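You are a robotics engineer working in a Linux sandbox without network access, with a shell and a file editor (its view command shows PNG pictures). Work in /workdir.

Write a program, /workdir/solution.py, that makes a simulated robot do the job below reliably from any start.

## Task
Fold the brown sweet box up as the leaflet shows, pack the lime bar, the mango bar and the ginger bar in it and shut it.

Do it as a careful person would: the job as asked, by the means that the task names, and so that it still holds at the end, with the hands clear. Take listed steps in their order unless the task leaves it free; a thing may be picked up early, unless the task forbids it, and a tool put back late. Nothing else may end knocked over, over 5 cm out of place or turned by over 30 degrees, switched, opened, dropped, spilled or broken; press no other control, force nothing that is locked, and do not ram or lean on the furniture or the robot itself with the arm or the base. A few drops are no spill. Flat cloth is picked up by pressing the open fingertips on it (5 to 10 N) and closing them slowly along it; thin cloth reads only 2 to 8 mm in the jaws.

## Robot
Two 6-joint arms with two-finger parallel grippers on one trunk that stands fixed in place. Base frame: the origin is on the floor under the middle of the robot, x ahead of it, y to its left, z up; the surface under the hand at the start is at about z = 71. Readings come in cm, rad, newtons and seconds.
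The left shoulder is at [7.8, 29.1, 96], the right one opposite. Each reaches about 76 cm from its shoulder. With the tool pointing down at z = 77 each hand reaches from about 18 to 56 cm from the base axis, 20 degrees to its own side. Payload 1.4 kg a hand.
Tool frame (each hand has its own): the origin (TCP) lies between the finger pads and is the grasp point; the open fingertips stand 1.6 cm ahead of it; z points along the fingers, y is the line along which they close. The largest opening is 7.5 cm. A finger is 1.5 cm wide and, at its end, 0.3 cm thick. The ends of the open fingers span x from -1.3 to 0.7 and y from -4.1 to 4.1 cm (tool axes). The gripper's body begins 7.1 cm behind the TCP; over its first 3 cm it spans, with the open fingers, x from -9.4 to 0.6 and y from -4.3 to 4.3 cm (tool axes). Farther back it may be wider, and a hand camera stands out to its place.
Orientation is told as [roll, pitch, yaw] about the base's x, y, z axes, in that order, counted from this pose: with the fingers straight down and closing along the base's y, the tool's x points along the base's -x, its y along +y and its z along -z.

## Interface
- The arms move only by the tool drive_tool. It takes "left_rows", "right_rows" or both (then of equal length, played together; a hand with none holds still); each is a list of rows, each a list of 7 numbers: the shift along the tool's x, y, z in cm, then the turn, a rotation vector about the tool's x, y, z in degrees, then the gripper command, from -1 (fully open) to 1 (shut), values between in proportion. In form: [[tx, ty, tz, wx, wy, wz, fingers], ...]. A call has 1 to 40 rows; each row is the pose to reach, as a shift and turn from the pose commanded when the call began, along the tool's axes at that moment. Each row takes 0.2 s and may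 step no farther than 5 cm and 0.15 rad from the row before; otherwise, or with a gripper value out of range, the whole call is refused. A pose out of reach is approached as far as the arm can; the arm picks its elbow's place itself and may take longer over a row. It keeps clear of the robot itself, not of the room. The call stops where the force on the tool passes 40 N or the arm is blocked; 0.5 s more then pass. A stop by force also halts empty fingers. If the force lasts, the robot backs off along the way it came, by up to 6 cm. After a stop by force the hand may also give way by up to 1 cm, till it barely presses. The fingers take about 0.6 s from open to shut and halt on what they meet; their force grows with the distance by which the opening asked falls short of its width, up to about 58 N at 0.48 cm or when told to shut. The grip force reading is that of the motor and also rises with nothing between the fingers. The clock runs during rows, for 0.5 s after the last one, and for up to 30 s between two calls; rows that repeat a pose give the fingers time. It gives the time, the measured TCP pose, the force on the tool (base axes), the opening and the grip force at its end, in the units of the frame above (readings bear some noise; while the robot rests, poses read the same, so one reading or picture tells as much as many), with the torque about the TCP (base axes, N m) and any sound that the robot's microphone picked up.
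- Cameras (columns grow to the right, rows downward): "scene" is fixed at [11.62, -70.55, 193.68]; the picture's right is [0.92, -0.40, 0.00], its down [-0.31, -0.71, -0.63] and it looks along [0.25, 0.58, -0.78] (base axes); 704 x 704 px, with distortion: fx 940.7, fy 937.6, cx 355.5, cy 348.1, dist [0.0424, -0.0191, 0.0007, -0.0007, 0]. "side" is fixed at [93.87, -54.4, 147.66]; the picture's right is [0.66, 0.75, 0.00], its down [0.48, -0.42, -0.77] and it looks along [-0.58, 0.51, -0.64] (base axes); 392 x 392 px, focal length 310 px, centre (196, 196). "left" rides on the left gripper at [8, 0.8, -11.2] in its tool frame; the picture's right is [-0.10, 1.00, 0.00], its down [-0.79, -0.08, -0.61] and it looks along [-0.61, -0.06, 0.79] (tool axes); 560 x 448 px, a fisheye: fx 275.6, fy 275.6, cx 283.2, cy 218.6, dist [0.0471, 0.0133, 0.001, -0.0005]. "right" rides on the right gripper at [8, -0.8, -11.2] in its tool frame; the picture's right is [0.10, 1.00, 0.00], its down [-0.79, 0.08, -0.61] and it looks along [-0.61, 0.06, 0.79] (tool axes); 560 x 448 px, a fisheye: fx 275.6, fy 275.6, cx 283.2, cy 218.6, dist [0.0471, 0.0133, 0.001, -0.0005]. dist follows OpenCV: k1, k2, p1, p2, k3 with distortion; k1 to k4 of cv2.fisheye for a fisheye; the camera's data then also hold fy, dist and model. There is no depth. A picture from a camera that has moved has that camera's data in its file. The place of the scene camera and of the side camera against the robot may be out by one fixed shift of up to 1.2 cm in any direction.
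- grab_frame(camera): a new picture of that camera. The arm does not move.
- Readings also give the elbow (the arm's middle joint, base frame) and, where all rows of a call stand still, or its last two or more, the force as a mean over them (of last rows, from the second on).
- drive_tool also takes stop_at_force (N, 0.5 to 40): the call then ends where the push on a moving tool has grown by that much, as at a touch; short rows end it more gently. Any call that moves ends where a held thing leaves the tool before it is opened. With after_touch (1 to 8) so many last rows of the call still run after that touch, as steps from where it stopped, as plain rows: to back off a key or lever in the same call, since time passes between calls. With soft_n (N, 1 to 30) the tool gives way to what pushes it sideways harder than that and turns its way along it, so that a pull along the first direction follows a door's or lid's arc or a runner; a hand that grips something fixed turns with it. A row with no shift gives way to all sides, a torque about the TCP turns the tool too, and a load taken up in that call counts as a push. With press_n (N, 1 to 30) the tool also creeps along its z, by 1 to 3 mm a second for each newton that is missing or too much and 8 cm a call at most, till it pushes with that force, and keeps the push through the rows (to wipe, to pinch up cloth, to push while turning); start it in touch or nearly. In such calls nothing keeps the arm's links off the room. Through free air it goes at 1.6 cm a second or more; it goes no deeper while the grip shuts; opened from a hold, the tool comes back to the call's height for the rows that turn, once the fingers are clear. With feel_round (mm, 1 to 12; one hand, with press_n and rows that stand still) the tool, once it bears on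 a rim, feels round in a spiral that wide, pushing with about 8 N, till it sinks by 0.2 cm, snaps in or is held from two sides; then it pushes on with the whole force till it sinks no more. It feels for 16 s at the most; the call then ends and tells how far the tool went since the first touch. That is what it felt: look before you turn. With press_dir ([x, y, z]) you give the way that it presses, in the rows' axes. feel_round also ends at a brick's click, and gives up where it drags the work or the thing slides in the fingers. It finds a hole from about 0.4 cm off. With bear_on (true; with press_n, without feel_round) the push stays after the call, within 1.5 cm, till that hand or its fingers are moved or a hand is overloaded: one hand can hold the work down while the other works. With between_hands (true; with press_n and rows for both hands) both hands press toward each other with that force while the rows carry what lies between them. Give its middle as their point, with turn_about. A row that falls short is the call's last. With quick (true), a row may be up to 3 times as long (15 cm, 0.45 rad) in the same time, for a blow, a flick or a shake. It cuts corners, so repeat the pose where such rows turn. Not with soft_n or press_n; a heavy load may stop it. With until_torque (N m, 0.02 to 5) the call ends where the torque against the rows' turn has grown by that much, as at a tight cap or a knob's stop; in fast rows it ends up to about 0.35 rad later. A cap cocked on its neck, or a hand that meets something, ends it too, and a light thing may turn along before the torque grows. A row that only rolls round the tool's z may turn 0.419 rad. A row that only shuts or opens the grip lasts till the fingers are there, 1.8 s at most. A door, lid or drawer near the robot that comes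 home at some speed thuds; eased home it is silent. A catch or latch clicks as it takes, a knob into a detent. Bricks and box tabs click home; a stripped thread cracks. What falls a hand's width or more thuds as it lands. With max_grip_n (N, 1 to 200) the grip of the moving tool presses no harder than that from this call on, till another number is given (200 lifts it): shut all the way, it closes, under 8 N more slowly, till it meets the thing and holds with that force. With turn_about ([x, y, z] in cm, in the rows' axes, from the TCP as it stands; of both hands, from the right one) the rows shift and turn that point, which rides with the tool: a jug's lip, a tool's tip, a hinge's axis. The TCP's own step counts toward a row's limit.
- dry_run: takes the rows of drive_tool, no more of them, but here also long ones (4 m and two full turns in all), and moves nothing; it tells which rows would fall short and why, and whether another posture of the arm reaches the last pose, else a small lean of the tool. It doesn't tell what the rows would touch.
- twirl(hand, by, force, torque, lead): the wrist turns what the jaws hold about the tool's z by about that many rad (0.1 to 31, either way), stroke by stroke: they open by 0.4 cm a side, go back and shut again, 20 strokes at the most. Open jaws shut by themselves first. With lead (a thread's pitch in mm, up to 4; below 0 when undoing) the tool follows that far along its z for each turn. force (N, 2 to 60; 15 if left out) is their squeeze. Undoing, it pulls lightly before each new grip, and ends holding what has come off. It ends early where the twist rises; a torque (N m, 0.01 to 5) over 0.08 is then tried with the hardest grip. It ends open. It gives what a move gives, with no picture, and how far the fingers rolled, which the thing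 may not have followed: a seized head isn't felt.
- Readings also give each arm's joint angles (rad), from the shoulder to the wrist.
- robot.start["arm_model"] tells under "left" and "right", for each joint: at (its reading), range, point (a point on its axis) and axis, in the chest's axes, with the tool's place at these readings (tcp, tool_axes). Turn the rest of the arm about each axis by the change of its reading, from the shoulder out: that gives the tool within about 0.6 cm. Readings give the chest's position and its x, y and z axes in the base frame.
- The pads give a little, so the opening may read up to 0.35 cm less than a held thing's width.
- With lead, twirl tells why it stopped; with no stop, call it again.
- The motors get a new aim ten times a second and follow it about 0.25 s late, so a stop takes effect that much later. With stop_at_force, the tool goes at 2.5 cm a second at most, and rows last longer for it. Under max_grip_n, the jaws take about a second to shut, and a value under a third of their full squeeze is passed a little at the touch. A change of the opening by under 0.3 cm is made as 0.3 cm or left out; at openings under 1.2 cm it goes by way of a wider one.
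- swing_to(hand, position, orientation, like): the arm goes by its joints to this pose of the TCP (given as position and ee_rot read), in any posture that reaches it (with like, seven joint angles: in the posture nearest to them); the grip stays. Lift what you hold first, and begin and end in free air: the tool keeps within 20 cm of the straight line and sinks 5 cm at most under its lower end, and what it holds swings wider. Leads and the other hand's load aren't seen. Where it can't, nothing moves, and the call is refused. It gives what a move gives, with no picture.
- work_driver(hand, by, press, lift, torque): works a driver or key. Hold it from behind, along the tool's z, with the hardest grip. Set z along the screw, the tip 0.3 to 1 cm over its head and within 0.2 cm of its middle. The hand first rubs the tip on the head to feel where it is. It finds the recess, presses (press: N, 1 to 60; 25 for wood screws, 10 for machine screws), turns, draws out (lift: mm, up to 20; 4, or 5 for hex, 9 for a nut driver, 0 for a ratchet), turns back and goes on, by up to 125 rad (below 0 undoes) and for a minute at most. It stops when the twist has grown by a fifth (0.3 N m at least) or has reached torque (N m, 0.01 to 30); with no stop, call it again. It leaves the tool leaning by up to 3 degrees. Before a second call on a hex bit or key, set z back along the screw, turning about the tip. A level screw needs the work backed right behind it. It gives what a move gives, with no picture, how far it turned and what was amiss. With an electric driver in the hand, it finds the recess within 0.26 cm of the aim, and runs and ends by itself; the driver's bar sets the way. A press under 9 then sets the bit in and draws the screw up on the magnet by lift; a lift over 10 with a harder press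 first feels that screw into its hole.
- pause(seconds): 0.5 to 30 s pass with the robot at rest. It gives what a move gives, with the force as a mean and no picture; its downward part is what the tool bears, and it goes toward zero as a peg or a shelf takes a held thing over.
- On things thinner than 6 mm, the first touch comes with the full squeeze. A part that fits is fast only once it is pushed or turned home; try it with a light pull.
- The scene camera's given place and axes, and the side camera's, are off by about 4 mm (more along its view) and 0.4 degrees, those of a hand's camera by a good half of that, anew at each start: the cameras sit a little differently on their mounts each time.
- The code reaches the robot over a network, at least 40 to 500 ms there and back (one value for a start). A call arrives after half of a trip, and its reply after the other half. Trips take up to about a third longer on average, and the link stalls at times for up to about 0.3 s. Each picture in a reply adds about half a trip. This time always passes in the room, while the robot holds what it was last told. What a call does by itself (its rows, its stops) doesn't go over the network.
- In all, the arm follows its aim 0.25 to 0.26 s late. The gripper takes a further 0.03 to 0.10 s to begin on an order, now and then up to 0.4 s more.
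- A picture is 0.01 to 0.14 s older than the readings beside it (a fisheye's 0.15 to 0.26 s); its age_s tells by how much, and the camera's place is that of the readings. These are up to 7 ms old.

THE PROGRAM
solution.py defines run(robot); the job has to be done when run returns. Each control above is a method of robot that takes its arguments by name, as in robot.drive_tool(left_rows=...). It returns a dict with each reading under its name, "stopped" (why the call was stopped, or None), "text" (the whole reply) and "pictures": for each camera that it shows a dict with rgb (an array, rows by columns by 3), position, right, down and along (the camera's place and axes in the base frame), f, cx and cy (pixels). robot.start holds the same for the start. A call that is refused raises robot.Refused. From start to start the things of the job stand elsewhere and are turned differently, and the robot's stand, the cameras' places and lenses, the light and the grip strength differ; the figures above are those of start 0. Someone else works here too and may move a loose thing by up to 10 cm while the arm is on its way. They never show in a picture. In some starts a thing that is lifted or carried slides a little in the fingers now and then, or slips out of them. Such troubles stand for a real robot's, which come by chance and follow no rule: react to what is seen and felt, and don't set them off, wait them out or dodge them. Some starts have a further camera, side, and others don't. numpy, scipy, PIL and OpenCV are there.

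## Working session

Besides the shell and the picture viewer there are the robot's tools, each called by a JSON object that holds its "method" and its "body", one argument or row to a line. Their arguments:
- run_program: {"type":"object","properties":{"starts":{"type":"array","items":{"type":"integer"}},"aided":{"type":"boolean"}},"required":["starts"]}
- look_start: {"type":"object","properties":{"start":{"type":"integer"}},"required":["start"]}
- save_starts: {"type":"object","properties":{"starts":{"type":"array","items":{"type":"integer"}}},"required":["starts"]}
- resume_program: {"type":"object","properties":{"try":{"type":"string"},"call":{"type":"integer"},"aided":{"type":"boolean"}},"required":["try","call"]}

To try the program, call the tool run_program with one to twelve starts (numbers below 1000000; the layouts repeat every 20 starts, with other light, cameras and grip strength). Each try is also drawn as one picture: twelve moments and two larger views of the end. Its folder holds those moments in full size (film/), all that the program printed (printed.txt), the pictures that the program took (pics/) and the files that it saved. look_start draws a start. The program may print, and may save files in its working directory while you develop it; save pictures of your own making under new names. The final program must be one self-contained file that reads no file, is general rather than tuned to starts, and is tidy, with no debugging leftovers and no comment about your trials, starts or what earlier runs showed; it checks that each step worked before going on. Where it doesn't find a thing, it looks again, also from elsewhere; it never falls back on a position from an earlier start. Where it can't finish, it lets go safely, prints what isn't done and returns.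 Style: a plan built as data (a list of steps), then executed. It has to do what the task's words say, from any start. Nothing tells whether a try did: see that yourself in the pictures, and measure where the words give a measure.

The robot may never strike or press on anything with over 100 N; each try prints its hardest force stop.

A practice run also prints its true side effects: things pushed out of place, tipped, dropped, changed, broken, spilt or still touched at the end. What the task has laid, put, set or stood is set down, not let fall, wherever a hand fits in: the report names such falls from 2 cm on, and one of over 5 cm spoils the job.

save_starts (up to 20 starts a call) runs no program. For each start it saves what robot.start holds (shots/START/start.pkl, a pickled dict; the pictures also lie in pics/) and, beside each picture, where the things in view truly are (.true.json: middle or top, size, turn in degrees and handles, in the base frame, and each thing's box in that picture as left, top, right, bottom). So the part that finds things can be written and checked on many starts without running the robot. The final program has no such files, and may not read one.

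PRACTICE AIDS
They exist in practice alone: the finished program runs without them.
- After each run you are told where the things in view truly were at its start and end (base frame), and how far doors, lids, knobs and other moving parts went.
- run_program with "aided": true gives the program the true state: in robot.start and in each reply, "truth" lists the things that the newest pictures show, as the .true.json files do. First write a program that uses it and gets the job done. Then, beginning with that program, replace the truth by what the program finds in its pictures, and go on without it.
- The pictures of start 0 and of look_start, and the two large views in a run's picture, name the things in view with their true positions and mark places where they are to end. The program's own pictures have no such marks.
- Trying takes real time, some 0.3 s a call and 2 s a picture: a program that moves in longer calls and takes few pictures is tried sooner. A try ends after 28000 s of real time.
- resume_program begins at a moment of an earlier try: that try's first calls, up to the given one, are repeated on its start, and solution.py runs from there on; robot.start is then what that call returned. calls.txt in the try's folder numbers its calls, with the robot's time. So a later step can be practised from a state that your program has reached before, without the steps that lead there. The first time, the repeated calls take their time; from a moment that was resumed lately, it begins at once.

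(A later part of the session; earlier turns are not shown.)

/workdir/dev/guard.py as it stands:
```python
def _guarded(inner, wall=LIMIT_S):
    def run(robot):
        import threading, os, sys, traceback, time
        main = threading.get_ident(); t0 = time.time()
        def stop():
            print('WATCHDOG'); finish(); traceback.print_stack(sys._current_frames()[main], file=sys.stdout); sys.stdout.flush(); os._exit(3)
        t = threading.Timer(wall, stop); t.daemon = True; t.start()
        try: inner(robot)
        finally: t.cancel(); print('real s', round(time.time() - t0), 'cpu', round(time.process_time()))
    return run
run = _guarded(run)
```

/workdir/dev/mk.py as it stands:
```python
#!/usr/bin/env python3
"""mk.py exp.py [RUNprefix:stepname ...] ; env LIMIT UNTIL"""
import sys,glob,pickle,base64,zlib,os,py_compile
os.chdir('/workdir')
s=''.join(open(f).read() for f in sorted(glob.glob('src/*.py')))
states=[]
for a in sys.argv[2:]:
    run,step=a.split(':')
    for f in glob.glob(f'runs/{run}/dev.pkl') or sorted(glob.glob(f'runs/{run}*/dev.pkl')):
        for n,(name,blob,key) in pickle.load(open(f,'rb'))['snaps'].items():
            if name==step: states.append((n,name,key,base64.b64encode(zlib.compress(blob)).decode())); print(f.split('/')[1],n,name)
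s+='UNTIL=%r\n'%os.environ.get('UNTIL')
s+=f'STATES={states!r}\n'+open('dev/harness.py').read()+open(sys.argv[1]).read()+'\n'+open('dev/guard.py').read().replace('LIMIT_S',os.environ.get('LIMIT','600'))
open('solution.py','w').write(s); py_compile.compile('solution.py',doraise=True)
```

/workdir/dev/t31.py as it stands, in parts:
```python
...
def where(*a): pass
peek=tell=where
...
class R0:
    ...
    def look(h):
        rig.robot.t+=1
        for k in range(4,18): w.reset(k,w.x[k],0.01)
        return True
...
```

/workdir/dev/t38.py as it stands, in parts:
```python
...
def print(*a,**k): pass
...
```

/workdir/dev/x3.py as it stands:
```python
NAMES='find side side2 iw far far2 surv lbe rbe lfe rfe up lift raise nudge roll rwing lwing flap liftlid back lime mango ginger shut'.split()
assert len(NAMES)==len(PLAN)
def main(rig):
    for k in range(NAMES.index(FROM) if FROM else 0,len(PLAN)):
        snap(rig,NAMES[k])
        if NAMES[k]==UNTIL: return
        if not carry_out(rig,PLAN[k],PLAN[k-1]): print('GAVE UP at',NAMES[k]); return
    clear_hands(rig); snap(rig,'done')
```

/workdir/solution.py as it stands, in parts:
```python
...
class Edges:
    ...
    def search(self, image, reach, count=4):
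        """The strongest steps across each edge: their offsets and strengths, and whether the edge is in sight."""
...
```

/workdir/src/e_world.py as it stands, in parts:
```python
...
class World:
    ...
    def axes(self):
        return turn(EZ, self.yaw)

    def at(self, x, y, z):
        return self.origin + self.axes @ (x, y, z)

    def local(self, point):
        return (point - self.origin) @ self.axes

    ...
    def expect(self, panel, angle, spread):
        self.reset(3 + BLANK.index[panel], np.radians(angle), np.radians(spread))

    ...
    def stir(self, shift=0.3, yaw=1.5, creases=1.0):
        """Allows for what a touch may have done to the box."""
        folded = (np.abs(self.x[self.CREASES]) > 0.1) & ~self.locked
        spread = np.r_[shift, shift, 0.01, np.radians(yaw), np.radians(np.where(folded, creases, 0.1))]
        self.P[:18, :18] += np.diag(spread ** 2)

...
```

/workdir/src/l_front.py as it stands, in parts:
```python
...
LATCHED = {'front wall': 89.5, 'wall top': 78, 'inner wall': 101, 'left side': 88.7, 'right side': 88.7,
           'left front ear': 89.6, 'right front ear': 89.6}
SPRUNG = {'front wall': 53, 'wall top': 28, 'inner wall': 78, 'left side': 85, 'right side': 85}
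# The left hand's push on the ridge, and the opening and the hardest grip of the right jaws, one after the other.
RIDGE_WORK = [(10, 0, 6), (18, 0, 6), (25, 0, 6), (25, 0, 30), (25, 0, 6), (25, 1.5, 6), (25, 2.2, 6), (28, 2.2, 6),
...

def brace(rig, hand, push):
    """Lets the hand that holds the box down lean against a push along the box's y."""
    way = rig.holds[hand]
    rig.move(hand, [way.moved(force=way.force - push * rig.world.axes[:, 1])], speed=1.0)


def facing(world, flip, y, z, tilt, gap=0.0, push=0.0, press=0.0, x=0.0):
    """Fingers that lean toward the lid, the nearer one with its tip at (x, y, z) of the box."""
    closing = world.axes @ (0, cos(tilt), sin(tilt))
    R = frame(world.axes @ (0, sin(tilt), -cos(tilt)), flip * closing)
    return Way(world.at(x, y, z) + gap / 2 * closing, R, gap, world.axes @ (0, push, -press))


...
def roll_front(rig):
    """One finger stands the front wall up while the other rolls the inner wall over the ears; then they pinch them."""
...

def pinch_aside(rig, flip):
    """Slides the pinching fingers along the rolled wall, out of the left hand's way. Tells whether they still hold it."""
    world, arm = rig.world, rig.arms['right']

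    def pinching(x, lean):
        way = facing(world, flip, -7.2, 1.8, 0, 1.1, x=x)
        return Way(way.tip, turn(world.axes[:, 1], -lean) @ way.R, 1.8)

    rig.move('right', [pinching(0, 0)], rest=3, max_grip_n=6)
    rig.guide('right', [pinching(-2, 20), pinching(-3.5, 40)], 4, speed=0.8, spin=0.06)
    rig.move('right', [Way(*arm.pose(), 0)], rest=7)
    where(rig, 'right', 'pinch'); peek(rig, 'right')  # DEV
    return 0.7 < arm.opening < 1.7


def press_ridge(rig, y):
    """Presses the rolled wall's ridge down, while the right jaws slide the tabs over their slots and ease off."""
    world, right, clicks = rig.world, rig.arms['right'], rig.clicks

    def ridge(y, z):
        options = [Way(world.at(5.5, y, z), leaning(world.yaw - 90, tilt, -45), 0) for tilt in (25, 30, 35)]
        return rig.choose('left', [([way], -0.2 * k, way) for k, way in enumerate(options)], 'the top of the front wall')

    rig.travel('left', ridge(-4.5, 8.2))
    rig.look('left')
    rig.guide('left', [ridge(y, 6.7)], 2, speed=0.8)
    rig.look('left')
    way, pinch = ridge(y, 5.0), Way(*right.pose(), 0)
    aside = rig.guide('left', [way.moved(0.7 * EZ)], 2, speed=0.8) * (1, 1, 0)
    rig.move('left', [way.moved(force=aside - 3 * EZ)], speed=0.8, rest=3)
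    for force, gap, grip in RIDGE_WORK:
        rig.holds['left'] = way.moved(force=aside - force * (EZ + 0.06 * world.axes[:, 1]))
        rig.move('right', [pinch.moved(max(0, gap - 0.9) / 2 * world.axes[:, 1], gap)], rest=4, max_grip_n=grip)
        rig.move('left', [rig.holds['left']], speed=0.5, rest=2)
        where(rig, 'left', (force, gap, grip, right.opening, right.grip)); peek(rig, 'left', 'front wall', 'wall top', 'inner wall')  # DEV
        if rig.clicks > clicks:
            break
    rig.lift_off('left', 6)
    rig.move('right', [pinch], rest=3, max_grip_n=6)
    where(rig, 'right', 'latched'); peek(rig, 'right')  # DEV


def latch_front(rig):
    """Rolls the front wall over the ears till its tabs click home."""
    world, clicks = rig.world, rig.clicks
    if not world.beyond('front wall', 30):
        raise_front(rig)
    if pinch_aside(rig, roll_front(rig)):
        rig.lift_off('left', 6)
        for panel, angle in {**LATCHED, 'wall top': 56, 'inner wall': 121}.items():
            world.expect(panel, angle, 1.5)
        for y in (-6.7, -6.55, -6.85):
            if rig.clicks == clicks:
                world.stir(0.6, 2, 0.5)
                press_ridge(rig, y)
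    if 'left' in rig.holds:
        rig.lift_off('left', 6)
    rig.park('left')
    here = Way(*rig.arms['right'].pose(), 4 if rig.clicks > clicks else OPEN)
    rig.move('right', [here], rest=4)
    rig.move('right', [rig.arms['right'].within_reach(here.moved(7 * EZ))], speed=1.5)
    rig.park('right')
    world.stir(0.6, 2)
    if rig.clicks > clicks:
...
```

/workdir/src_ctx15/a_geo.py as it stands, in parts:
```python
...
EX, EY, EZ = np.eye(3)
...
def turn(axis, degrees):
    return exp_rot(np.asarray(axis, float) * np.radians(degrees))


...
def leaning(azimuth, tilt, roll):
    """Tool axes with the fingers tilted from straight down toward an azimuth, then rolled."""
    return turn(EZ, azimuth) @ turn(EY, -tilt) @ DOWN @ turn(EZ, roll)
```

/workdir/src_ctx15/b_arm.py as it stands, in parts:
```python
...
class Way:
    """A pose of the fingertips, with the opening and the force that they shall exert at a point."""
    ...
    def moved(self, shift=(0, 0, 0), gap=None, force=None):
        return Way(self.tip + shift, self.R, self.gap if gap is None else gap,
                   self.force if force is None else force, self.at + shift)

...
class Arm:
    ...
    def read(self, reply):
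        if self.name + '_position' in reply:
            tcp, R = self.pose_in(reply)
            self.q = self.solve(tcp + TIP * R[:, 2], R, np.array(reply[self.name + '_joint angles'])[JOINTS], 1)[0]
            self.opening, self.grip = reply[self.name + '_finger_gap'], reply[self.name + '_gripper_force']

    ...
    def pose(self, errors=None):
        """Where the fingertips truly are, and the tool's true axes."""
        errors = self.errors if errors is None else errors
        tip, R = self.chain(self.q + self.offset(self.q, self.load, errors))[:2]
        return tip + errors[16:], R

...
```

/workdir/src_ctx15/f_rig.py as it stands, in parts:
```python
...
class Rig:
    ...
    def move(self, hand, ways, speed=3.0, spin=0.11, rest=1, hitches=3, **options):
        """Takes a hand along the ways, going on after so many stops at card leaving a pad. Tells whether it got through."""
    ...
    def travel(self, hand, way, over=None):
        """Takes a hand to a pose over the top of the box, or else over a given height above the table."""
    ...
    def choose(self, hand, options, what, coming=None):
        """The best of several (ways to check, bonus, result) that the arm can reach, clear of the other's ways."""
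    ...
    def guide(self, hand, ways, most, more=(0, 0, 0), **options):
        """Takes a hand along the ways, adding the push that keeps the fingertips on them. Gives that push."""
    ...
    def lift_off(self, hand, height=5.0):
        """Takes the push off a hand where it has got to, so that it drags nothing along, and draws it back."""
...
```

```bash
cd /workdir && cat src/n_bars.py; cat dev/t38.py; cat dev/mock.py; cat dev/t31.py
```

```text
# ---------------------------------------------------------------- the bars

BAR = np.array([9.6, 3.6, 1.7])
BAR_WEIGHT = 0.6
# A wrapper's colour, as the logarithms of red over green and of green over blue.
WRAPPERS = {'lime': (-0.46, 0.96), 'mango': (0.59, 1.32), 'ginger': (1.1, 0.36)}
CORNERS = np.array([(x, y, z) for x in (-0.5, 0.5) for y in (-0.5, 0.5) for z in (-0.5, 0.5)])


class Bar:
    """A bar that lies on its face or on its side."""

    def __init__(self, middle, yaw, size):
        self.middle, self.yaw, self.size = np.asarray(middle, float), yaw, size

    def corners(self):
        return self.middle + (CORNERS * self.size) @ turn(EZ, self.yaw).T

    def lies_like(self, other):
        return np.linalg.norm(self.middle - other.middle) < 0.8 and abs(wrap(2 * (self.yaw - other.yaw))) < 8 and self.size[1] == other.size[1]

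    def fills(self, arm):
        """Whether the jaws stand as wide as the bar is."""
        return abs(arm.opening - self.size[1]) < 0.6


def wrapper_patches(rgb, name):
    """The outlines of the patches that have a wrapper's colour, the largest first."""
    red, green, blue = cv2.split(cv2.GaussianBlur(rgb.astype(np.float32), (0, 0), 0.8) + 5)
    colour, wanted = np.dstack([np.log(red / green), np.log(green / blue)]), np.array(WRAPPERS[name])
    depth = np.maximum(colour @ wanted / (wanted @ wanted), 1)
    mask = np.linalg.norm((colour - depth[..., None] * wanted) * (1.3, 1), axis=2) < 0.45
    mask = cv2.morphologyEx(cv2.dilate(mask.astype(np.uint8), np.ones((2, 2))), cv2.MORPH_OPEN, np.ones((3, 3)))
    patches = cv2.findContours(mask, cv2.RETR_EXTERNAL, cv2.CHAIN_APPROX_NONE)[0]
    return [p[:, 0] - 0.5 for p in sorted(patches, key=cv2.contourArea, reverse=True)[:6] if cv2.contourArea(p) > 40]


def fit_bar(outline, eye, size, table, in_sight):
    """The bar whose shadow, cast from the camera on the outline's plane, matches it. Gives the misfit too."""
    (x, y), (a, b), yaw = cv2.minAreaRect(outline[:, :2].astype(np.float32))
    around = np.array([(cos(angle), sin(angle)) for angle in (yaw + np.add.outer([0, 90, 180, 270], [-12, 0, 12])).ravel()])
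    distance = np.linalg.norm(outline.mean(0) - eye)
    reach, weight = (outline[:, :2] @ around.T).max(0) + 0.003 * distance, np.ones(len(around))

    def spans(v):
        rays = Bar(v[:3], 10 * v[3], size).corners() - eye
        return (eye + rays * (outline[0, 2] - eye[2]) / rays[:, 2:])[:, :2] @ around.T

    def misfit(v):
        over = spans(v).max(0) - reach
        return np.r_[over * np.where(over > 0, weight, 1), 0.03 * distance * (v[2] - size[2] / 2 - table - 0.6)]

    v = np.array([x, y, table + 0.6 + size[2] / 2, (yaw + 90 * (a < b)) / 10])
    for _ in range(3):
        weight = np.where(in_sight(Bar(v[:3], 10 * v[3], size).corners()), 1, 0.02)[spans(v).argmax(0)]
        v = least_squares(misfit, v).x
    return np.sqrt((misfit(v) ** 2).sum() / weight.sum()) + (weight.mean() < 0.5), Bar(v[:3], 10 * v[3], size)


def see_bar(rig, name):
    """Where the right hand's newest picture shows a bar, or None."""
    world, arm = rig.world, rig.arms['right']
    view, (R, eye) = rig.view, arm.camera(arm.errors)
    table, (panel_R, panel_t) = world.origin[2] - HALF_CARD, world.panels()

    def in_sight(points):
        hidden = BLANK.depth(R.T @ panel_R, (panel_t - eye) @ R, (points - eye) @ R, 0)[0] > 0.5
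        return (view.read(view.open, view.project((points - eye) @ R)) > 0.9) & ~hidden

    rays = [view.rays(patch) @ R.T for patch in wrapper_patches(view.picture['rgb'], name)]
    patches = [eye + ray * (table + 2 - eye[2]) / ray[:, 2:] for ray in rays if ray[:, 2].max() < -0.2]
    fits = []
    for patch in patches[:3]:
        near = [other for other in patches if np.linalg.norm(other - patch.mean(0), axis=1).max() < 10]
        for outline in [patch] + [np.vstack(near)] * (len(near) > 1):
            for size, doubt in ((BAR, 0), (BAR[[0, 2, 1]], 0.05)):
                misfit, bar = fit_bar(outline, eye, size, table, in_sight)
                if -0.7 < bar.middle[2] - size[2] / 2 - table < 2.7:
                    fits.append((misfit + doubt, bar))
    misfit, bar = min(fits, key=lambda fit: fit[0], default=(1, None))
    rig.misfit = misfit  # DEV
    return bar if misfit < 0.3 else None


def find_bar(rig, name):
    """Looks for a bar from where the hand is, and then from one place after another."""
    world, arm = rig.world, rig.arms['right']
    for place in (None, (46, -16), world.at(0, -8, 0)[:2], (53, -22), (38, -12), (42, -28)):
        if place is not None:
            tip = np.r_[place, world.origin[2] + 12]
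            views = [Way(tip, leaning(azimuth, tilt, 0), OPEN) for tilt in (12, 22) for azimuth in (70, 45)]
            rig.travel('right', rig.choose('right', [([way], -0.02 * k, way) for k, way in enumerate(views)], 'a view of the bars'), 8)
        rig.look('right')
        bar = see_bar(rig, name)
        if bar is not None:
            return bar
    raise Failed(f'the {name} bar is not to be seen')


def is_packed(world, bar):
    """Whether a bar lies on the base, clear of where the wings and the lid's flap come down."""
    x, y, z = world.local(bar.corners()).T
    return np.abs(x).max() < 6.75 and y.min() > -5.3 and y.max() < 7 and z.min() < 0.95


def round_bar(world, bar, tilt, aslant, gap):
    """Fingers on both sides of a bar, leaning along it toward the lid and aslant away from the robot."""
    azimuth = world.yaw + 90 + wrap(2 * (bar.yaw - world.yaw - 90)) / 2
    R = turn(turn(EZ, azimuth)[:, 0], -aslant) @ leaning(azimuth, tilt, 0)
    return Way(bar.middle + (bar.size[2] / 2 - 0.95 + 1.3 * sin(aslant)) * EZ, R, gap)


def pick_bar(rig, name, bar):
    """Takes a bar up gently. Gives it as it lay and the grasp, or None if the fingers do not hold it."""
    world, arm = rig.world, rig.arms['right']
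    for _ in range(4):
        room = 0.8 if np.abs(world.local(bar.middle)[:2]).max() < 7 else 2.0
        options = []
        for tilt in (24, 30, 15):
            for aslant in (0, 5, 10, 15, 20):
                grasp = round_bar(world, bar, tilt, aslant, bar.size[1] + room)
                if grasp.clearance(world.rims()) > 0.1:
                    options.append(([grasp, grasp.moved(7 * EZ)], -0.015 * aslant - 0.002 * abs(tilt - 24), grasp))
        grasp = rig.choose('right', options, f'the {name} bar')
        rig.travel('right', grasp.moved(6 * EZ), over=8)
        before, bar = bar, find_bar(rig, name)
        if bar.lies_like(before) and np.linalg.norm(rig.here('right').tip - grasp.tip) < 6.5:
            break
    else:
        return None
    grasp = grasp.moved(bar.middle - before.middle)
    print('    bar', name, bar.middle, round(bar.yaw), bar.size, round(rig.misfit, 2), truth_of(rig).get(name + ' bar', {}).get('centre'))  # DEV
    rig.move('right', [grasp.moved(2 * EZ), grasp], speed=1.5, rest=2, max_grip_n=5)
    rig.move('right', [grasp.moved(gap=0)], rest=9)
    where(rig, 'right', 'grip'); print(arm.grip)  # DEV
    high = grasp.moved((world.origin[2] + 5.7 + bar.size[2] / 2 - bar.middle[2]) * EZ, 0, BAR_WEIGHT * EZ)
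    if bar.fills(arm) and rig.move('right', [high], speed=1.5, hitches=0) and bar.fills(arm):
        return bar, grasp
    rig.move('right', [Way(*arm.pose(), bar.size[1] + room)], rest=3)
    rig.move('right', [high.moved(gap=bar.size[1] + room, force=(0, 0, 0))], speed=1.5)
    return None


def plan_laying(rig, bar, x):
    world, options = rig.world, []
    for tilt in (24, 30, 36):
        laid = round_bar(world, Bar(world.at(x, 0.9, HALF_CARD + bar.size[2] / 2), world.yaw + 90, bar.size), tilt, 0, 0)
        options.append(([laid, laid.moved(5.6 * EZ)], -0.002 * tilt, laid))
    return rig.choose('right', options, 'the inside of the box')


def set_bar_down(rig, bar, laid):
    """Lowers the held bar to a place, lets it go and draws the fingers up."""
    arm, more = rig.arms['right'], np.zeros(3)
    if bar.fills(arm):
        rig.move('right', [laid.moved(5.6 * EZ, 0, BAR_WEIGHT * EZ)], speed=1.5, hitches=0)
        more = rig.guide('right', [laid.moved(2.2 * EZ, 0, BAR_WEIGHT * EZ)], 1.5, speed=1.5, hitches=0) * (1, 1, 0)
    if bar.fills(arm):
        rig.move('right', [laid.moved(-0.1 * EZ, 0, more - 0.5 * EZ)], speed=0.7, rest=2, hitches=0)
        where(rig, 'right', 'laid')  # DEV
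    here = Way(*arm.pose(), bar.size[1] + 0.5, more)
    rig.move('right', [here], rest=4)
    rig.move('right', [here.moved((laid.tip[2] + height - here.tip[2]) * EZ) for height in (2, 7)], speed=1.2)


def lay_bar(rig, bar, grasp, x):
    """Carries the held bar low over the front wall and lays it in the box, or else back where it lay."""
    arm = rig.arms['right']
    arm.carried = CORNERS * (11, 4.2, 2.6) @ turn(EY, 24).T
    try:
        laid = plan_laying(rig, bar, x)
        for _ in range(3):
            held = rig.move('right', [laid.moved(5.6 * EZ, force=BAR_WEIGHT * EZ)], speed=2.0, hitches=0)
            rig.look('right')
            before, laid = laid, plan_laying(rig, bar, x)
            if not held or np.linalg.norm(laid.tip - before.tip) < 1.5:
                break
    except Failed:
        laid = grasp
        raise
    finally:
        arm.carried = None
        set_bar_down(rig, bar, laid)
        rig.world.stir(0.15, 0.7)


def pack_bar(rig, name, x):
    """Packs a bar at an x of the box, or farther to the left where the one before needs the room."""
    x = np.clip(min([x] + [other - 4.35 for other in rig.packed]), x - 0.6, x)
    for _ in range(5):
        bar = find_bar(rig, name)
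        print('    seen', name, rig.world.local(bar.middle), round(wrap(bar.yaw - rig.world.yaw)), round(rig.misfit, 2), truth_of(rig).get(name + ' bar', {}).get('centre'))  # DEV
        if is_packed(rig.world, bar):
            rig.packed.append(rig.world.local(bar.middle)[0])
            return
        held = pick_bar(rig, name, bar)
        if held:
            lay_bar(rig, *held, x)
    raise Failed(f'the {name} bar is not in the box')
exec(open('/workdir/dev/mock.py').read())
import builtins
def print(*a,**k): pass
P=builtins.print
for x,y,yaw in ((42.3,10.5,-10),(43.6,9.5,-15),(41.2,11.8,-5),(43.6,11.8,-5)):
    rig=fake(1,x,y,yaw,left_side=86,right_side=86,left_front_ear=86,right_front_ear=86,left_back_ear=86,right_back_ear=86,front_wall=50,inner_wall=67); w=rig.world
    rig.guide=lambda h,ways,*a,**k: (rig.move(h,ways),np.zeros(3))[1]
    hold_down(rig,'left',*FAR_BEHIND); flip=roll_front(rig); P(x,y,yaw,'flip',flip)
    for bias in (0,-6):
        way=facing(w,flip,-7.2,1.5,bias,1.1,x=-3.5); way=Way(way.tip,turn(w.axes[:,1],-40)@way.R,1.8); rig.move('left',[Way(np.array([30,40,96.]),leaning(0,0,0),0)])
        P('  pinch',bias,why(rig,'right',[way]),put(rig,'right',way))
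    for psi in (-20,-35,-50):
      o=[]
      for tilt in (12,18,24):
        for roll in (-90,90):
            way=Way(w.at(5.5,-6.5,5.2),leaning(w.yaw+psi,tilt,roll),0,(0,0,-28)); s=put(rig,'left',way)
            o.append(f"t{tilt} x{heading(way.R[:,0])-w.yaw:.0f} {why(rig,'left',[way,way.moved(force=(0,0,0))])} {s[-8:]}")
      P('   psi',psi,' | '.join(o))
# kinematic dry test of planning code (no pictures): returns a rig with the box at a pose
exec(open('/workdir/dev/lib.py').read())
class FakeRobot:
    def __init__(s,st): s.start=load_start(st)
def where(*a): pass
peek=tell=where
def put(rig,h,way):
    arm=rig.arms[h]; true,aim,load,_=arm.plan(way,arm.seed(way.tip)); arm.q=arm.aim=aim; arm.load=load; arm.command=aim+load/STIFFNESS; arm.gap=arm.opening=way.gap
    full=0.01*arm.jacobian(true).T@way.wrench(); z=way.R[:,2]; w=rig.world
    return f"{h[0]} at {w.local(way.tip).round(1)} tilt {np.degrees(np.arccos(-z[2])):.0f} az {heading(z)-w.yaw:.0f} x {heading(way.R[:,0])-w.yaw:.0f} q {np.degrees(true).round()} cap {np.linalg.norm(load)/(np.linalg.norm(full)+1e-9):.2f}"
def fake(st=1,x=48,y=18,yaw=-6,**ang):
    rig=Rig(FakeRobot(st)); rig.world.x[:4]=x,y,73.15,np.radians(yaw)
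    for k,v in ang.items(): rig.world.expect(k.replace('_',' '),v,1)
    for h in HANDS:
        arm=rig.arms[h]; az=25*np.sign(arm.points[0,1]); put(rig,h,Way(np.r_[arm.points[0,:2]+24*np.array([cos(az),sin(az)]),96],leaning(az,0,0),7))
    rig.approach=lambda h,plan,done=lambda:False: None if done() else plan(); rig.look=lambda h: True
    def move(h,ways,*a,**k): rig.said=put(rig,h,ways[-1]); return True
    rig.move=move; rig.wait=lambda s:0
    return rig
def why(rig,hand,ways,coming=None):
    arm=rig.arms[hand]; other=rig.arms[OTHER[hand]].room(coming); q=arm.seed(ways[0].tip); worst={}
    for k,way in enumerate(ways):
        q,aim,load,miss=arm.plan(way,q); c=aim+load/STIFFNESS; room=np.minimum(np.minimum(aim,c)-arm.range[:,0],arm.range[:,1]-np.maximum(aim,c)); b=arm.balls(q,c)
        ap=np.linalg.norm(b[:,None,:3]-other[:,:3],axis=2)-b[:,None,3]-other[:,3]
        for n,v in ((f'J{room.argmin()+1}',room.min()),('miss',0.2-miss),('J4stop',WRIST_STOP-q[3]),('elbow',(min(aim[2],c[2])-0.35)/2),('beam',(b[:10,0]-b[:10,3]).min()/40-0.35),('apart',(ap.min()-1)/25)):
            if v<worst.get(n,(0.12,))[0]: worst[n]=(v,k)
    return ' '.join(f'{n}={v:.2f}@{k}' for n,(v,k) in worst.items()) or 'ok'
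def verbose(n=8):
    def choose(self,hand,options,what,coming=None):
        print('   ',what,' | '.join(why(self,hand,o[0],coming) for o in options[:n])); return CH(self,hand,options,what,coming)
    Rig.choose=choose if n else CH
CH=Rig.choose
def snapped(run,step,st=1):
    d=load_run(run); n,(name,blob,key)=[(n,s) for n,s in d['snaps'].items() if s[0]==step][0]
    r=fake(st); D=unp(blob); D.pop('robot'); r.__dict__.update(D); r.world.__dict__.setdefault('locked',np.zeros(14,bool)); return r
# dry run of the whole plan: real Rig.move/track against a perfect kinematic robot, looks are faked
exec(open('/workdir/dev/lib.py').read())
def where(*a): pass
peek=tell=where
def truth_of(r): return {}
class R0:
    class Refused(Exception): pass
    def __init__(s,st): s.start=load_start(st); s.n=0; s.t=0
    def pause(s,seconds): s.t+=seconds; return {}
def dry(st,x,y,yaw,noise=0):
    rig=Rig(R0(st)); w=rig.world; w.x[:4]=x,y,73.15,np.radians(yaw); w.placed=True; rig.misfit=0
    def send(arm,rows,options):
        rig.robot.n+=1; rig.robot.t+=0.2*len(rows)+0.7
        last=arm.chain(arm.command)[:2]
        for r in rows:
            p=arm.chain(r[0])[:2]
            assert np.linalg.norm(p[0]-TIP*p[1][:,2]-last[0]+TIP*last[1][:,2])<5 and np.linalg.norm(log_rot(p[1]@last[1].T))<0.15
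            last=p
        arm.command,arm.gap,arm.aim,arm.load=rows[-1]; arm.q=arm.aim.copy(); arm.opening=max(arm.gap,rig.width if arm.name=='right' else 0); arm.grip=20 if arm.gap<5 else 0
        if options.get('max_grip_n')==30 and arm.gap==1.7: rig.clicks+=2
        return {'stopped':None}
    rig.send=send; rig.width=0
    def look(h):
        rig.robot.t+=1
        for k in range(4,18): w.reset(k,w.x[k],0.01)
        return True
    rig.look=look
    bars={n:Bar((x,-11,74.7),-91,BAR) for n,x in (('lime',42),('mango',50),('ginger',58))}
    globals()['find_bar']=lambda r,n: bars[n]
    def lb(r,bar,grasp,x): LB(r,bar,grasp,x); bar.middle=w.at(x,0.9,1); bar.yaw=w.yaw+90
    globals()['lay_bar']=lb
    for k,step in enumerate(PLAN[1:],1):
        rig.width=1.0 if step.action is latch_front else 3.6 if step.action is pack_bar else 0
        t=rig.robot.t; ok=carry_out(rig,step,PLAN[k-1])
        print(f'{step.what} {ok} {rig.robot.t-t:.0f}s box {w.origin[:2].round(1)} {w.yaw:.0f}')
        if not ok: break
    clear_hands(rig); print(rig.robot.n,rig.robot.t)
LB=lay_bar; PRY=pry
def pry(r,p,goal,t): return min(goal,PRY(r,p,goal,t)+20)
import builtins
_p=print
def print(*a,**k):
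    if not str(a[0]).startswith('  '): _p(*a,**k)
if __name__=='__main__': dry(1,48,18,-6)
```

```bash
cd /workdir && ls runs | tail -20; for d in runs/073*; do echo "=== $d"; grep -n "(10, 0\|(18, 0\|(25,\|(28,\|click\|pinch r\|rolled\|latched" -A1 $d/out.txt | grep -v "^--" | cut -c1-170 | head -44; done 2>&1 | head -230
```

```text
071_start2
071_start3
071_start4
071_start9
072_start0
072_start11
072_start16
072_start19
072_start2
072_start3
072_start4
072_start9
073_start0
073_start1
073_start11
073_start16
073_start19
073_start2
073_start5
073_start6
=== runs/073_start0
273:    rolled r tip [ 1.26 -5.38  1.67] z [ 0.06  0.06 -1.  ] dq [ 0.1 -2.9  5.2 -7.3  0.5  0.5] gap 1.08
274-    #824 true {'fw': 90.5, 'iw': 121.4, 'wt': 55.3, 'lfe': 90.0, 'rs': 89.3, 'ls': 90.3}
277:    pinch r tip [-3.98 -6.59  1.86] z [ 0.64  0.02 -0.76] dq [ 0.3 -0.4  1.  -0.9 -0.   0.2] gap 1.47
278-    #834 true {'lfe': 90.0, 'iw': 125.7, 'fw': 90.5, 'wt': 43.4, 'ls': 90.3, 'rs': 89.1}
283:    (10, 0, 6, 0.88, 21.1) l tip [ 5.57 -6.96  5.09] z [ 0.   -0.43 -0.9 ] dq [ 0.2 -0.  -0.1 -0.3 -0.2  0.1] gap 0.0
284-    #849 true {'rfe': 90.0, 'iw': 120.6, 'fw': 90.6, 'wt': 58.8}
285:    (18, 0, 6, 0.88, 21.8) l tip [ 5.53 -7.04  5.05] z [ 0.   -0.43 -0.9 ] dq [ 0.3  0.1 -0.3 -0.2 -0.2  0.1] gap 0.0
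286-    #851 true {'rfe': 90.0, 'iw': 120.4, 'fw': 90.6, 'wt': 58.9}
287:    (25, 0, 6, 0.88, 21.1) l tip [ 5.4  -7.09  4.88] z [-0.   -0.42 -0.91] dq [ 0.5  0.3 -0.3 -0.1  0.   0.3] gap 0.0
288-    #853 true {'rfe': 90.0, 'iw': 120.3, 'fw': 90.6, 'wt': 59.0}
289:    (25, 0, 30, 0.84, 41.0) l tip [ 5.4  -7.12  4.88] z [-0.   -0.42 -0.91] dq [ 0.5  0.3 -0.3 -0.1  0.   0.4] gap 0.0
290-    #855 true {'rfe': 90.0, 'iw': 120.4, 'fw': 90.6, 'wt': 59.0}
291:    (25, 0, 6, 0.84, 41.8) l tip [ 5.4  -7.13  4.88] z [-0.   -0.42 -0.91] dq [ 0.5  0.3 -0.3 -0.1  0.   0.4] gap 0.0
292-    #857 true {'rfe': 90.0, 'iw': 120.4, 'fw': 90.6, 'wt': 59.0}
293:    (25, 1.5, 6, 1.36, 2.7) l tip [ 5.38 -7.11  4.87] z [-0.   -0.42 -0.91] dq [ 0.5  0.3 -0.2 -0.1  0.   0.4] gap 0.0
294-    #859 true {'rfe': 89.7, 'iw': 119.7, 'fw': 90.1, 'wt': 51.8}
295:    (25, 2.2, 6, 2.17, 1.0) l tip [ 5.38 -7.1   4.87] z [-0.   -0.42 -0.91] dq [ 0.5  0.4 -0.5  0.1  0.1  0.4] gap 0.0
296-    #861 true {'iw': 107.5, 'fw': 88.3, 'wt': 50.8}
297:    (28, 2.2, 6, 2.17, 0.6) l tip [ 5.45 -7.1   4.91] z [-0.   -0.42 -0.91] dq [ 0.5  0.3 -0.5  0.   0.1  0.4] gap 0.0
298-    #863 true {'iw': 107.5, 'fw': 88.3, 'wt': 50.7}
299:    (25, 1.7, 30, 1.71, 1.4) l tip [ 5.45 -7.06  4.92] z [-0.   -0.42 -0.91] dq [ 0.4  0.3 -0.4  0.   0.1  0.3] gap 0.0
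300-    #865 true {'rfe': 89.6, 'iw': 114.7, 'fw': 89.3, 'wt': 50.3}
301:    (25, 0, 30, 0.84, 37.8) l tip [ 5.47 -7.15  4.9 ] z [-0.   -0.42 -0.91] dq [ 0.5  0.4 -0.6 -0.  -0.   0.3] gap 0.0
302-    #867 true {'rfe': 90.0, 'iw': 122.3, 'fw': 90.6, 'wt': 56.9}
303:    (25, 0, 6, 0.84, 38.0) l tip [ 5.51 -7.16  4.93] z [-0.   -0.42 -0.91] dq [ 0.5  0.4 -0.5 -0.1 -0.1  0.4] gap 0.0
304-    #869 true {'rfe': 90.0, 'iw': 122.0, 'fw': 90.6, 'wt': 57.2}
305:    (28, 0, 6, 0.84, 37.5) l tip [ 5.52 -7.16  4.92] z [-0.   -0.42 -0.91] dq [ 0.5  0.4 -0.5 -0.1 -0.1  0.4] gap 0.0
306-    #871 true {'rfe': 90.0, 'iw': 121.8, 'fw': 90.6, 'wt': 57.4}
307:    (28, 1.2, 6, 1.01, 5.3) l tip [ 5.52 -7.15  4.92] z [-0.   -0.42 -0.91] dq [ 0.5  0.5 -0.8  0.1 -0.   0.3] gap 0.0
308-    #873 true {'rfe': 90.0, 'iw': 121.7, 'fw': 90.5, 'wt': 54.1}
309:    latched r tip [-3.76 -5.58  2.53] z [ 0.67  0.05 -0.74] dq [ 0.1 -0.4  0.8 -2.2  0.5 -0.2] gap 1.01
310-    #876 true {'rfe': 90.0}
315:    (10, 0, 6, 1.01, 4.5) l tip [ 5.63 -6.49  5.4 ] z [-0.   -0.42 -0.91] dq [-0.1 -0.  -0.9  1.   0.  -0.1] gap 0.0
316-    #886 true {'rfe': 90.0, 'iw': 121.1, 'fw': 90.5, 'wt': 55.1}
317:    (18, 0, 6, 1.01, 4.0) l tip [ 5.61 -6.58  5.35] z [ 0.   -0.42 -0.91] dq [-0.  -0.2 -0.4  0.3  0.   0.1] gap 0.0
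318-    #888 true {'rfe': 90.0, 'iw': 119.7, 'fw': 90.5, 'wt': 57.3}
319:    (25, 0, 6, 1.01, 3.3) l tip [ 5.51 -6.57  5.11] z [-0.   -0.42 -0.91] dq [ 0.1  0.2 -0.8  0.8  0.1 -0.1] gap 0.0
320-    #890 true {'rfe': 89.6, 'iw': 107.8, 'fw': 89.8, 'wt': 70.4}
321:    (25, 0, 30, 0.94, 25.9) l tip [ 5.52 -6.58  5.11] z [-0.   -0.42 -0.91] dq [ 0.1  0.3 -0.9  0.8  0.1 -0.1] gap 0.0
322-    #892 true {'rfe': 89.6, 'iw': 107.8, 'fw': 89.8, 'wt': 70.5}
323:    (25, 0, 6, 0.98, 7.5) l tip [ 5.51 -6.59  5.1 ] z [-0.   -0.42 -0.91] dq [ 0.1  0.3 -0.8  0.8  0.1 -0.1] gap 0.0
324-    #894 true {'rfe': 89.6, 'iw': 107.9, 'fw': 89.8, 'wt': 70.4}
325:    (25, 1.5, 6, 1.5, 0.4) l tip [ 5.45 -6.44  5.05] z [-0.01 -0.42 -0.91] dq [ 0.   0.2 -0.6  0.8  0.3 -0.1] gap 0.0
326-    #896 true {'rfe': 89.6, 'iw': 108.2, 'fw': 89.7, 'wt': 70.0}
=== runs/073_start1
=== runs/073_start11
=== runs/073_start16
=== runs/073_start19
273:    rolled r tip [ 0.19 -6.64  1.48] z [ 0.01  0.01 -1.  ] dq [-0.  -0.6  1.3 -1.6  0.2  0.1] gap 1.15
274-    #812 true {'iw': 122.5, 'fw': 90.5, 'wt': 52.2, 'lfe': 90.0, 'rs': 89.2}
277:    pinch r tip [-2.99 -6.67  1.76] z [ 0.68 -0.01 -0.74] dq [ 0.1  0.2 -0.   0.3  1.  -0. ] gap 1.48
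278-    #821 true {'lfe': 90.0, 'iw': 125.4, 'fw': 90.5, 'wt': 44.4, 'rs': 89.1}
283:    (10, 0, 6, 0.82, 36.4) l tip [ 5.34 -6.6   5.6 ] z [-0.   -0.42 -0.91] dq [-0.  -0.5 -0.5  1.4  0.2  0.1] gap 0.0
284-    #835 true {'fw': 90.6, 'iw': 121.2, 'wt': 58.1}
285:    (18, 0, 6, 0.82, 36.7) l tip [ 5.33 -6.59  5.63] z [-0.   -0.42 -0.91] dq [-0.  -0.9  0.2  0.8  0.2  0.2] gap 0.0
286-    #837 true {'fw': 90.6, 'iw': 120.9, 'wt': 58.5}
287:    (25, 0, 6, 0.82, 36.7) l tip [ 5.14 -6.52  5.48] z [-0.01 -0.42 -0.91] dq [-0.  -1.   0.8  0.7  0.1  0.2] gap 0.0
288-    #839 true {'fw': 90.6, 'iw': 120.5, 'wt': 58.8}
289:    (25, 0, 30, 0.82, 36.6) l tip [ 5.14 -6.53  5.47] z [-0.01 -0.42 -0.91] dq [-0.  -1.   0.7  0.7  0.1  0.2] gap 0.0
290-    #841 true {'fw': 90.6, 'iw': 120.3, 'wt': 59.1}
291:    (25, 0, 6, 0.84, 36.9) l tip [ 5.15 -6.53  5.47] z [-0.01 -0.42 -0.91] dq [-0.  -0.9  0.7  0.7  0.1  0.2] gap 0.0
292-    #843 true {'fw': 90.6, 'iw': 120.1, 'wt': 59.3}
293:    (25, 1.5, 6, 1.54, 0.3) l tip [ 5.15 -6.53  5.38] z [-0.01 -0.42 -0.91] dq [-0.  -0.9  0.8  0.6  0.1  0.2] gap 0.0
294-    #845 true {'fw': 89.3, 'iw': 101.9, 'wt': 71.6}
295:    (25, 2.2, 6, 2.23, 1.1) l tip [ 5.15 -6.53  5.38] z [-0.01 -0.42 -0.91] dq [-0.  -0.9  0.8  0.6  0.1  0.2] gap 0.0
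296-    #847 true {'iw': 101.4, 'fw': 89.2, 'wt': 71.8}
297:    (28, 2.2, 6, 2.23, 0.2) l tip [ 5.15 -6.52  5.38] z [-0.01 -0.42 -0.91] dq [-0.1 -0.9  0.8  0.6  0.1  0.2] gap 0.0
298-    #849 true {'iw': 100.9, 'fw': 89.2, 'wt': 72.1}
299:    (25, 1.7, 30, 1.76, 0.0) l tip [ 5.21 -6.55  5.42] z [-0.01 -0.42 -0.91] dq [-0.  -0.7  0.3  0.8  0.1  0.2] gap 0.0
300-    #851 true {'iw': 100.3, 'fw': 89.2, 'wt': 72.4}
301:    (25, 0, 30, 0.87, 33.4) l tip [ 5.24 -6.51  5.45] z [-0.01 -0.42 -0.91] dq [-0.1 -0.4 -0.2  1.3  0.2  0.1] gap 0.0
302-    #853 true {'fw': 90.0, 'iw': 109.1, 'wt': 71.1}
303:    (25, 0, 6, 0.87, 33.8) l tip [ 5.24 -6.52  5.45] z [-0.01 -0.42 -0.91] dq [-0.  -0.4 -0.2  1.3  0.2  0.2] gap 0.0
304-    #855 true {'fw': 90.0, 'iw': 109.1, 'wt': 71.1}
305:    (28, 0, 6, 0.87, 34.2) l tip [ 5.25 -6.52  5.46] z [-0.01 -0.42 -0.91] dq [-0.1 -0.4 -0.3  1.4  0.2  0.1] gap 0.0
306-    #857 true {'fw': 90.0, 'iw': 109.0, 'wt': 71.2}
307:   #858  heard=click, click
308:    (28, 1.2, 6, 1.17, 0.6) l tip [ 5.24 -6.49  5.32] z [-0.01 -0.41 -0.91] dq [-0.  -0.3 -0.1  1.2  0.4  0.2] gap 0.0
309-    #859 true {'iw': 96.6, 'fw': 89.6, 'wt': 83.9}
310:    latched r tip [-2.44 -6.31  1.37] z [ 0.7  -0.   -0.72] dq [ 0.   1.3 -0.8 -1.2  1.   0. ] gap 0.92
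311-    #862 true {'iw': 98.5, 'wt': 82.0}
=== runs/073_start2
219:    rolled r tip [ 0.07 -6.61  2.1 ] z [ 0.    0.01 -1.  ] dq [-0.1 -0.7  0.2 -0.  -0.4 -0.2] gap 1.21
220-    #644 true {'iw': 127.4, 'wt': 42.4, 'fw': 90.6, 'lfe': 90.1, 'rfe': 90.1, 'rs': 90.5, 'ls': 90.5}
223:    pinch r tip [-2.83 -6.54  2.23] z [ 0.67  0.02 -0.75] dq [-0.1 -0.3  0.8 -1.   0.3  0.2] gap 1.5
224-    #653 true {'iw': 127.2, 'fw': 90.5, 'lfe': 90.0, 'wt': 39.6, 'rfe': 89.9, 'ls': 90.5, 'rs': 88.7}
229:    (10, 0, 6, 1.43, 4.6) l tip [ 5.38 -6.69  5.16] z [-0.   -0.5  -0.87] dq [ 0.  -0.1 -0.1  0.5  0.1  0. ] gap 0.0
230-    #667 true {'iw': 126.6, 'fw': 90.5, 'wt': 41.5}
231:    (18, 0, 6, 1.21, 4.3) l tip [ 5.33 -6.74  5.07] z [-0.01 -0.49 -0.87] dq [ 0.2  0.  -0.3  0.7  0.3 -0. ] gap 0.0
232-    #669 true {'iw': 123.9, 'fw': 90.5, 'wt': 48.4}
233:    (25, 0, 6, 0.9, 29.1) l tip [ 5.31 -6.65  4.75] z [-0.01 -0.49 -0.87] dq [ 0.1  0.1  0.2  0.1  0.3 -0.2] gap 0.0
234-    #671 true {'iw': 104.1, 'fw': 89.7, 'wt': 76.2}
235:    (25, 0, 30, 0.9, 29.4) l tip [ 5.3  -6.66  4.75] z [-0.01 -0.49 -0.87] dq [ 0.1  0.1  0.3  0.   0.3 -0.2] gap 0.0
236-    #673 true {'iw': 103.8, 'fw': 89.7, 'wt': 76.5}
237:    (25, 0, 6, 0.9, 29.2) l tip [ 5.3  -6.67  4.75] z [-0.01 -0.49 -0.87] dq [ 0.1  0.1  0.2  0.   0.3 -0.2] gap 0.0
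238-    #675 true {'iw': 103.7, 'fw': 89.7, 'wt': 76.6}
239:   #676  heard=click, click
240:    (25, 1.5, 6, 1.5, 0.2) l tip [ 5.3  -6.58  4.65] z [-0.01 -0.49 -0.87] dq [ 0.1  0.3  0.2  0.1  0.5 -0.2] gap 0.0
241-    #677 true {'iw': 96.0, 'fw': 89.5, 'wt': 84.5}
242:    latched r tip [-1.45 -6.93  2.28] z [ 0.67  0.05 -0.74] dq [-0.2 -0.3  0.6 -0.1  0.4 -0.3] gap 0.95
243-    #680 true {'iw': 97.6, 'wt': 82.9}
=== runs/073_start5
=== runs/073_start6
```

```bash
cd /workdir && python3 - <<'E'
s=open('src/l_front.py').read()
a=s.index("# The left hand's push on the ridge"); b=s.index("def brace")
s=s[:a]+'''# The left hand's push on the ridge and the opening of the right jaws, one after the other.
RIDGE_WORK = [(10, 0), (18, 0), (25, 0), (25, 1.1), (25, 1.4), (25, 0), (28, 1.2), (15, 0), (28, 0), (28, 1.1), (28, 1.8), (28, 0),
              (28, 1.2), (20, 0)]


'''+s[b:]
a=s.index("def pinch_aside"); b=s.index("def latch_front")
s=s[:a]+'''def pinch_aside(rig, flip):
    """Slides the pinching fingers along the rolled wall, out of the left hand's way. Gives that pinch, or None if it fails."""
    world, arm = rig.world, rig.arms['right']

    def pinching(x, lean):
        way = facing(world, flip, -7.2, 1.6, -0.12 * lean, 1.1, x=x)
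        return Way(way.tip, turn(world.axes[:, 1], -lean) @ way.R, 1.8)

    rig.move('right', [pinching(0, 0)], rest=3, max_grip_n=30)
    rig.guide('right', [pinching(-2, 20), pinching(-3.5, 40)], 4, speed=0.8, spin=0.06)
    rig.move('right', [Way(*arm.pose(), 0)], rest=7)
    where(rig, 'right', 'pinch'); peek(rig, 'right')  # DEV
    pinch = Way(*arm.pose(), 0)
    height = world.local(pinch.tip)[2]
    return pinch.moved((1.5 - height) * EZ) if 0.65 < arm.opening < 1.5 and height < 3.4 else None


def press_ridge(rig, pinch, y):
    """Presses the rolled wall's ridge down, while the right jaws by turns slide the tabs over their slots and ease off."""
    world, clicks = rig.world, rig.clicks

    def ridge(y, z):
        options = [Way(world.at(5.5, y, z), leaning(world.yaw - 90, tilt, -45), 0) for tilt in (25, 30, 35)]
        return rig.choose('left', [([way], -0.2 * k, way) for k, way in enumerate(options)], 'the top of the front wall')

    rig.travel('left', ridge(-4.5, 8.2))
    rig.look('left')
    rig.guide('left', [ridge(y, 6.7)], 2, speed=0.8)
    rig.look('left')
    way = ridge(y, 5.0)
    aside = rig.guide('left', [way.moved(0.7 * EZ)], 2, speed=0.8) * (1, 1, 0)
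    rig.move('left', [way.moved(force=aside - 3 * EZ)], speed=0.8, rest=3)
    for force, gap in RIDGE_WORK:
        rig.holds['left'] = way.moved(force=aside - force * (EZ + 0.04 * world.axes[:, 1]))
        rig.move('left', [rig.holds['left']], speed=0.5)
        rig.move('right', [pinch.moved(gap=gap)], rest=5)
        where(rig, 'left', (force, gap, rig.arms['right'].opening, rig.arms['right'].grip, world.local(rig.arms['right'].pose()[0]))); peek(rig, 'left', 'front wall', 'wall top', 'inner wall')  # DEV
        if rig.clicks > clicks:
            break
    rig.lift_off('left', 6)
    where(rig, 'right', 'latched'); peek(rig, 'right')  # DEV


'''+s[b:]
s=s.replace('''    if pinch_aside(rig, roll_front(rig)):
        rig.lift_off('left', 6)
        for panel, angle in {**LATCHED, 'wall top': 56, 'inner wall': 121}.items():
            world.expect(panel, angle, 1.5)
        for y in (-6.7, -6.55, -6.85):
            if rig.clicks == clicks:
                world.stir(0.6, 2, 0.5)
                press_ridge(rig, y)
''','''    pinch = pinch_aside(rig, roll_front(rig))
    if pinch:
        rig.lift_off('left', 6)
        for panel, angle in {**LATCHED, 'wall top': 58, 'inner wall': 121}.items():
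            world.expect(panel, angle, 1.5)
        for y in (-6.5, -6.25, -6.75):
            if rig.clicks == clicks:
                world.stir(0.6, 2, 0.5)
                press_ridge(rig, pinch, y)
''')
open('src/l_front.py','w').write(s)
t=open('dev/t31.py').read()
t=t.replace("if options.get('max_grip_n')==30 and arm.gap==1.7: rig.clicks+=2","if arm.name=='right' and arm.gap==1.4: rig.clicks+=2")
open('dev/t31.py','w').write(t)
E
time python3 dev/t31.py
```

```text
fold the left side up True 130s box [45.2 17.5] -6
press the left side over True 53s box [40.5 17.5] -10
start the crease of the inner wall True 39s box [40.5 17.5] -10
fold the right side up True 115s box [40.5 17.5] -10
press the right side over True 37s box [40.5 17.5] -10
look with the right hand True 10s box [40.5 17.5] -10
fold the left back ear in True 32s box [40.5 17.5] -10
fold the right back ear in True 21s box [40.5 17.5] -10
fold the left front ear in True 48s box [40.5 17.5] -10
fold the right front ear in True 21s box [40.5 17.5] -10
crease the inner wall True 47s box [40.5 17.5] -10
crease the front wall True 24s box [40.5 17.5] -10
fold the front wall up True 22s box [40.5 17.5] -10
stand the right side upright True 55s box [42.3 10.5] -10
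roll the front wall into its slots True 98s box [42.3 10.5] -10
fold the right wing in True 132s box [40.  10.5] -10
fold the left wing in True 130s box [42.  11.5] -13
fold the flap of the lid in True 108s box [42.  11.5] -13
crease the back wall True 43s box [42.  11.5] -13
fold the back wall up True 27s box [42.  11.5] -13
20
pack the lime bar True 35s box [42.  11.5] -13
20
pack the mango bar True 24s box [42.  11.5] -13
20
pack the ginger bar True 25s box [42.  11.5] -13
shut the box True 78s box [42.  11.5] -13
500 1361.5999999999974
real	0m19.997s
user	0m19.505s
sys	0m0.169s
```

```bash
cd /workdir && cat > dev/final.py <<'E'
#!/usr/bin/env python3
"""Builds the final solution.py from src, without the DEV lines."""
import glob,os,py_compile,re
os.chdir('/workdir')
s=''.join(open(f).read() for f in sorted(glob.glob('src/*.py')))
s=''.join(l for l in s.splitlines(True) if not l.rstrip().endswith('# DEV'))
assert not re.search(r'\b(peek|where|tell|truth_of)\(rig|DEV|truth',s)
open('solution.py','w').write(s); py_compile.compile('solution.py',doraise=True); print(len(s.splitlines()),'lines')
E
chmod +x dev/final.py && dev/final.py && cp solution.py final_0.py && cp -r src src_ctx16a && LIMIT=6000 dev/mk.py dev/x3.py
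```

```text
2178 lines
```

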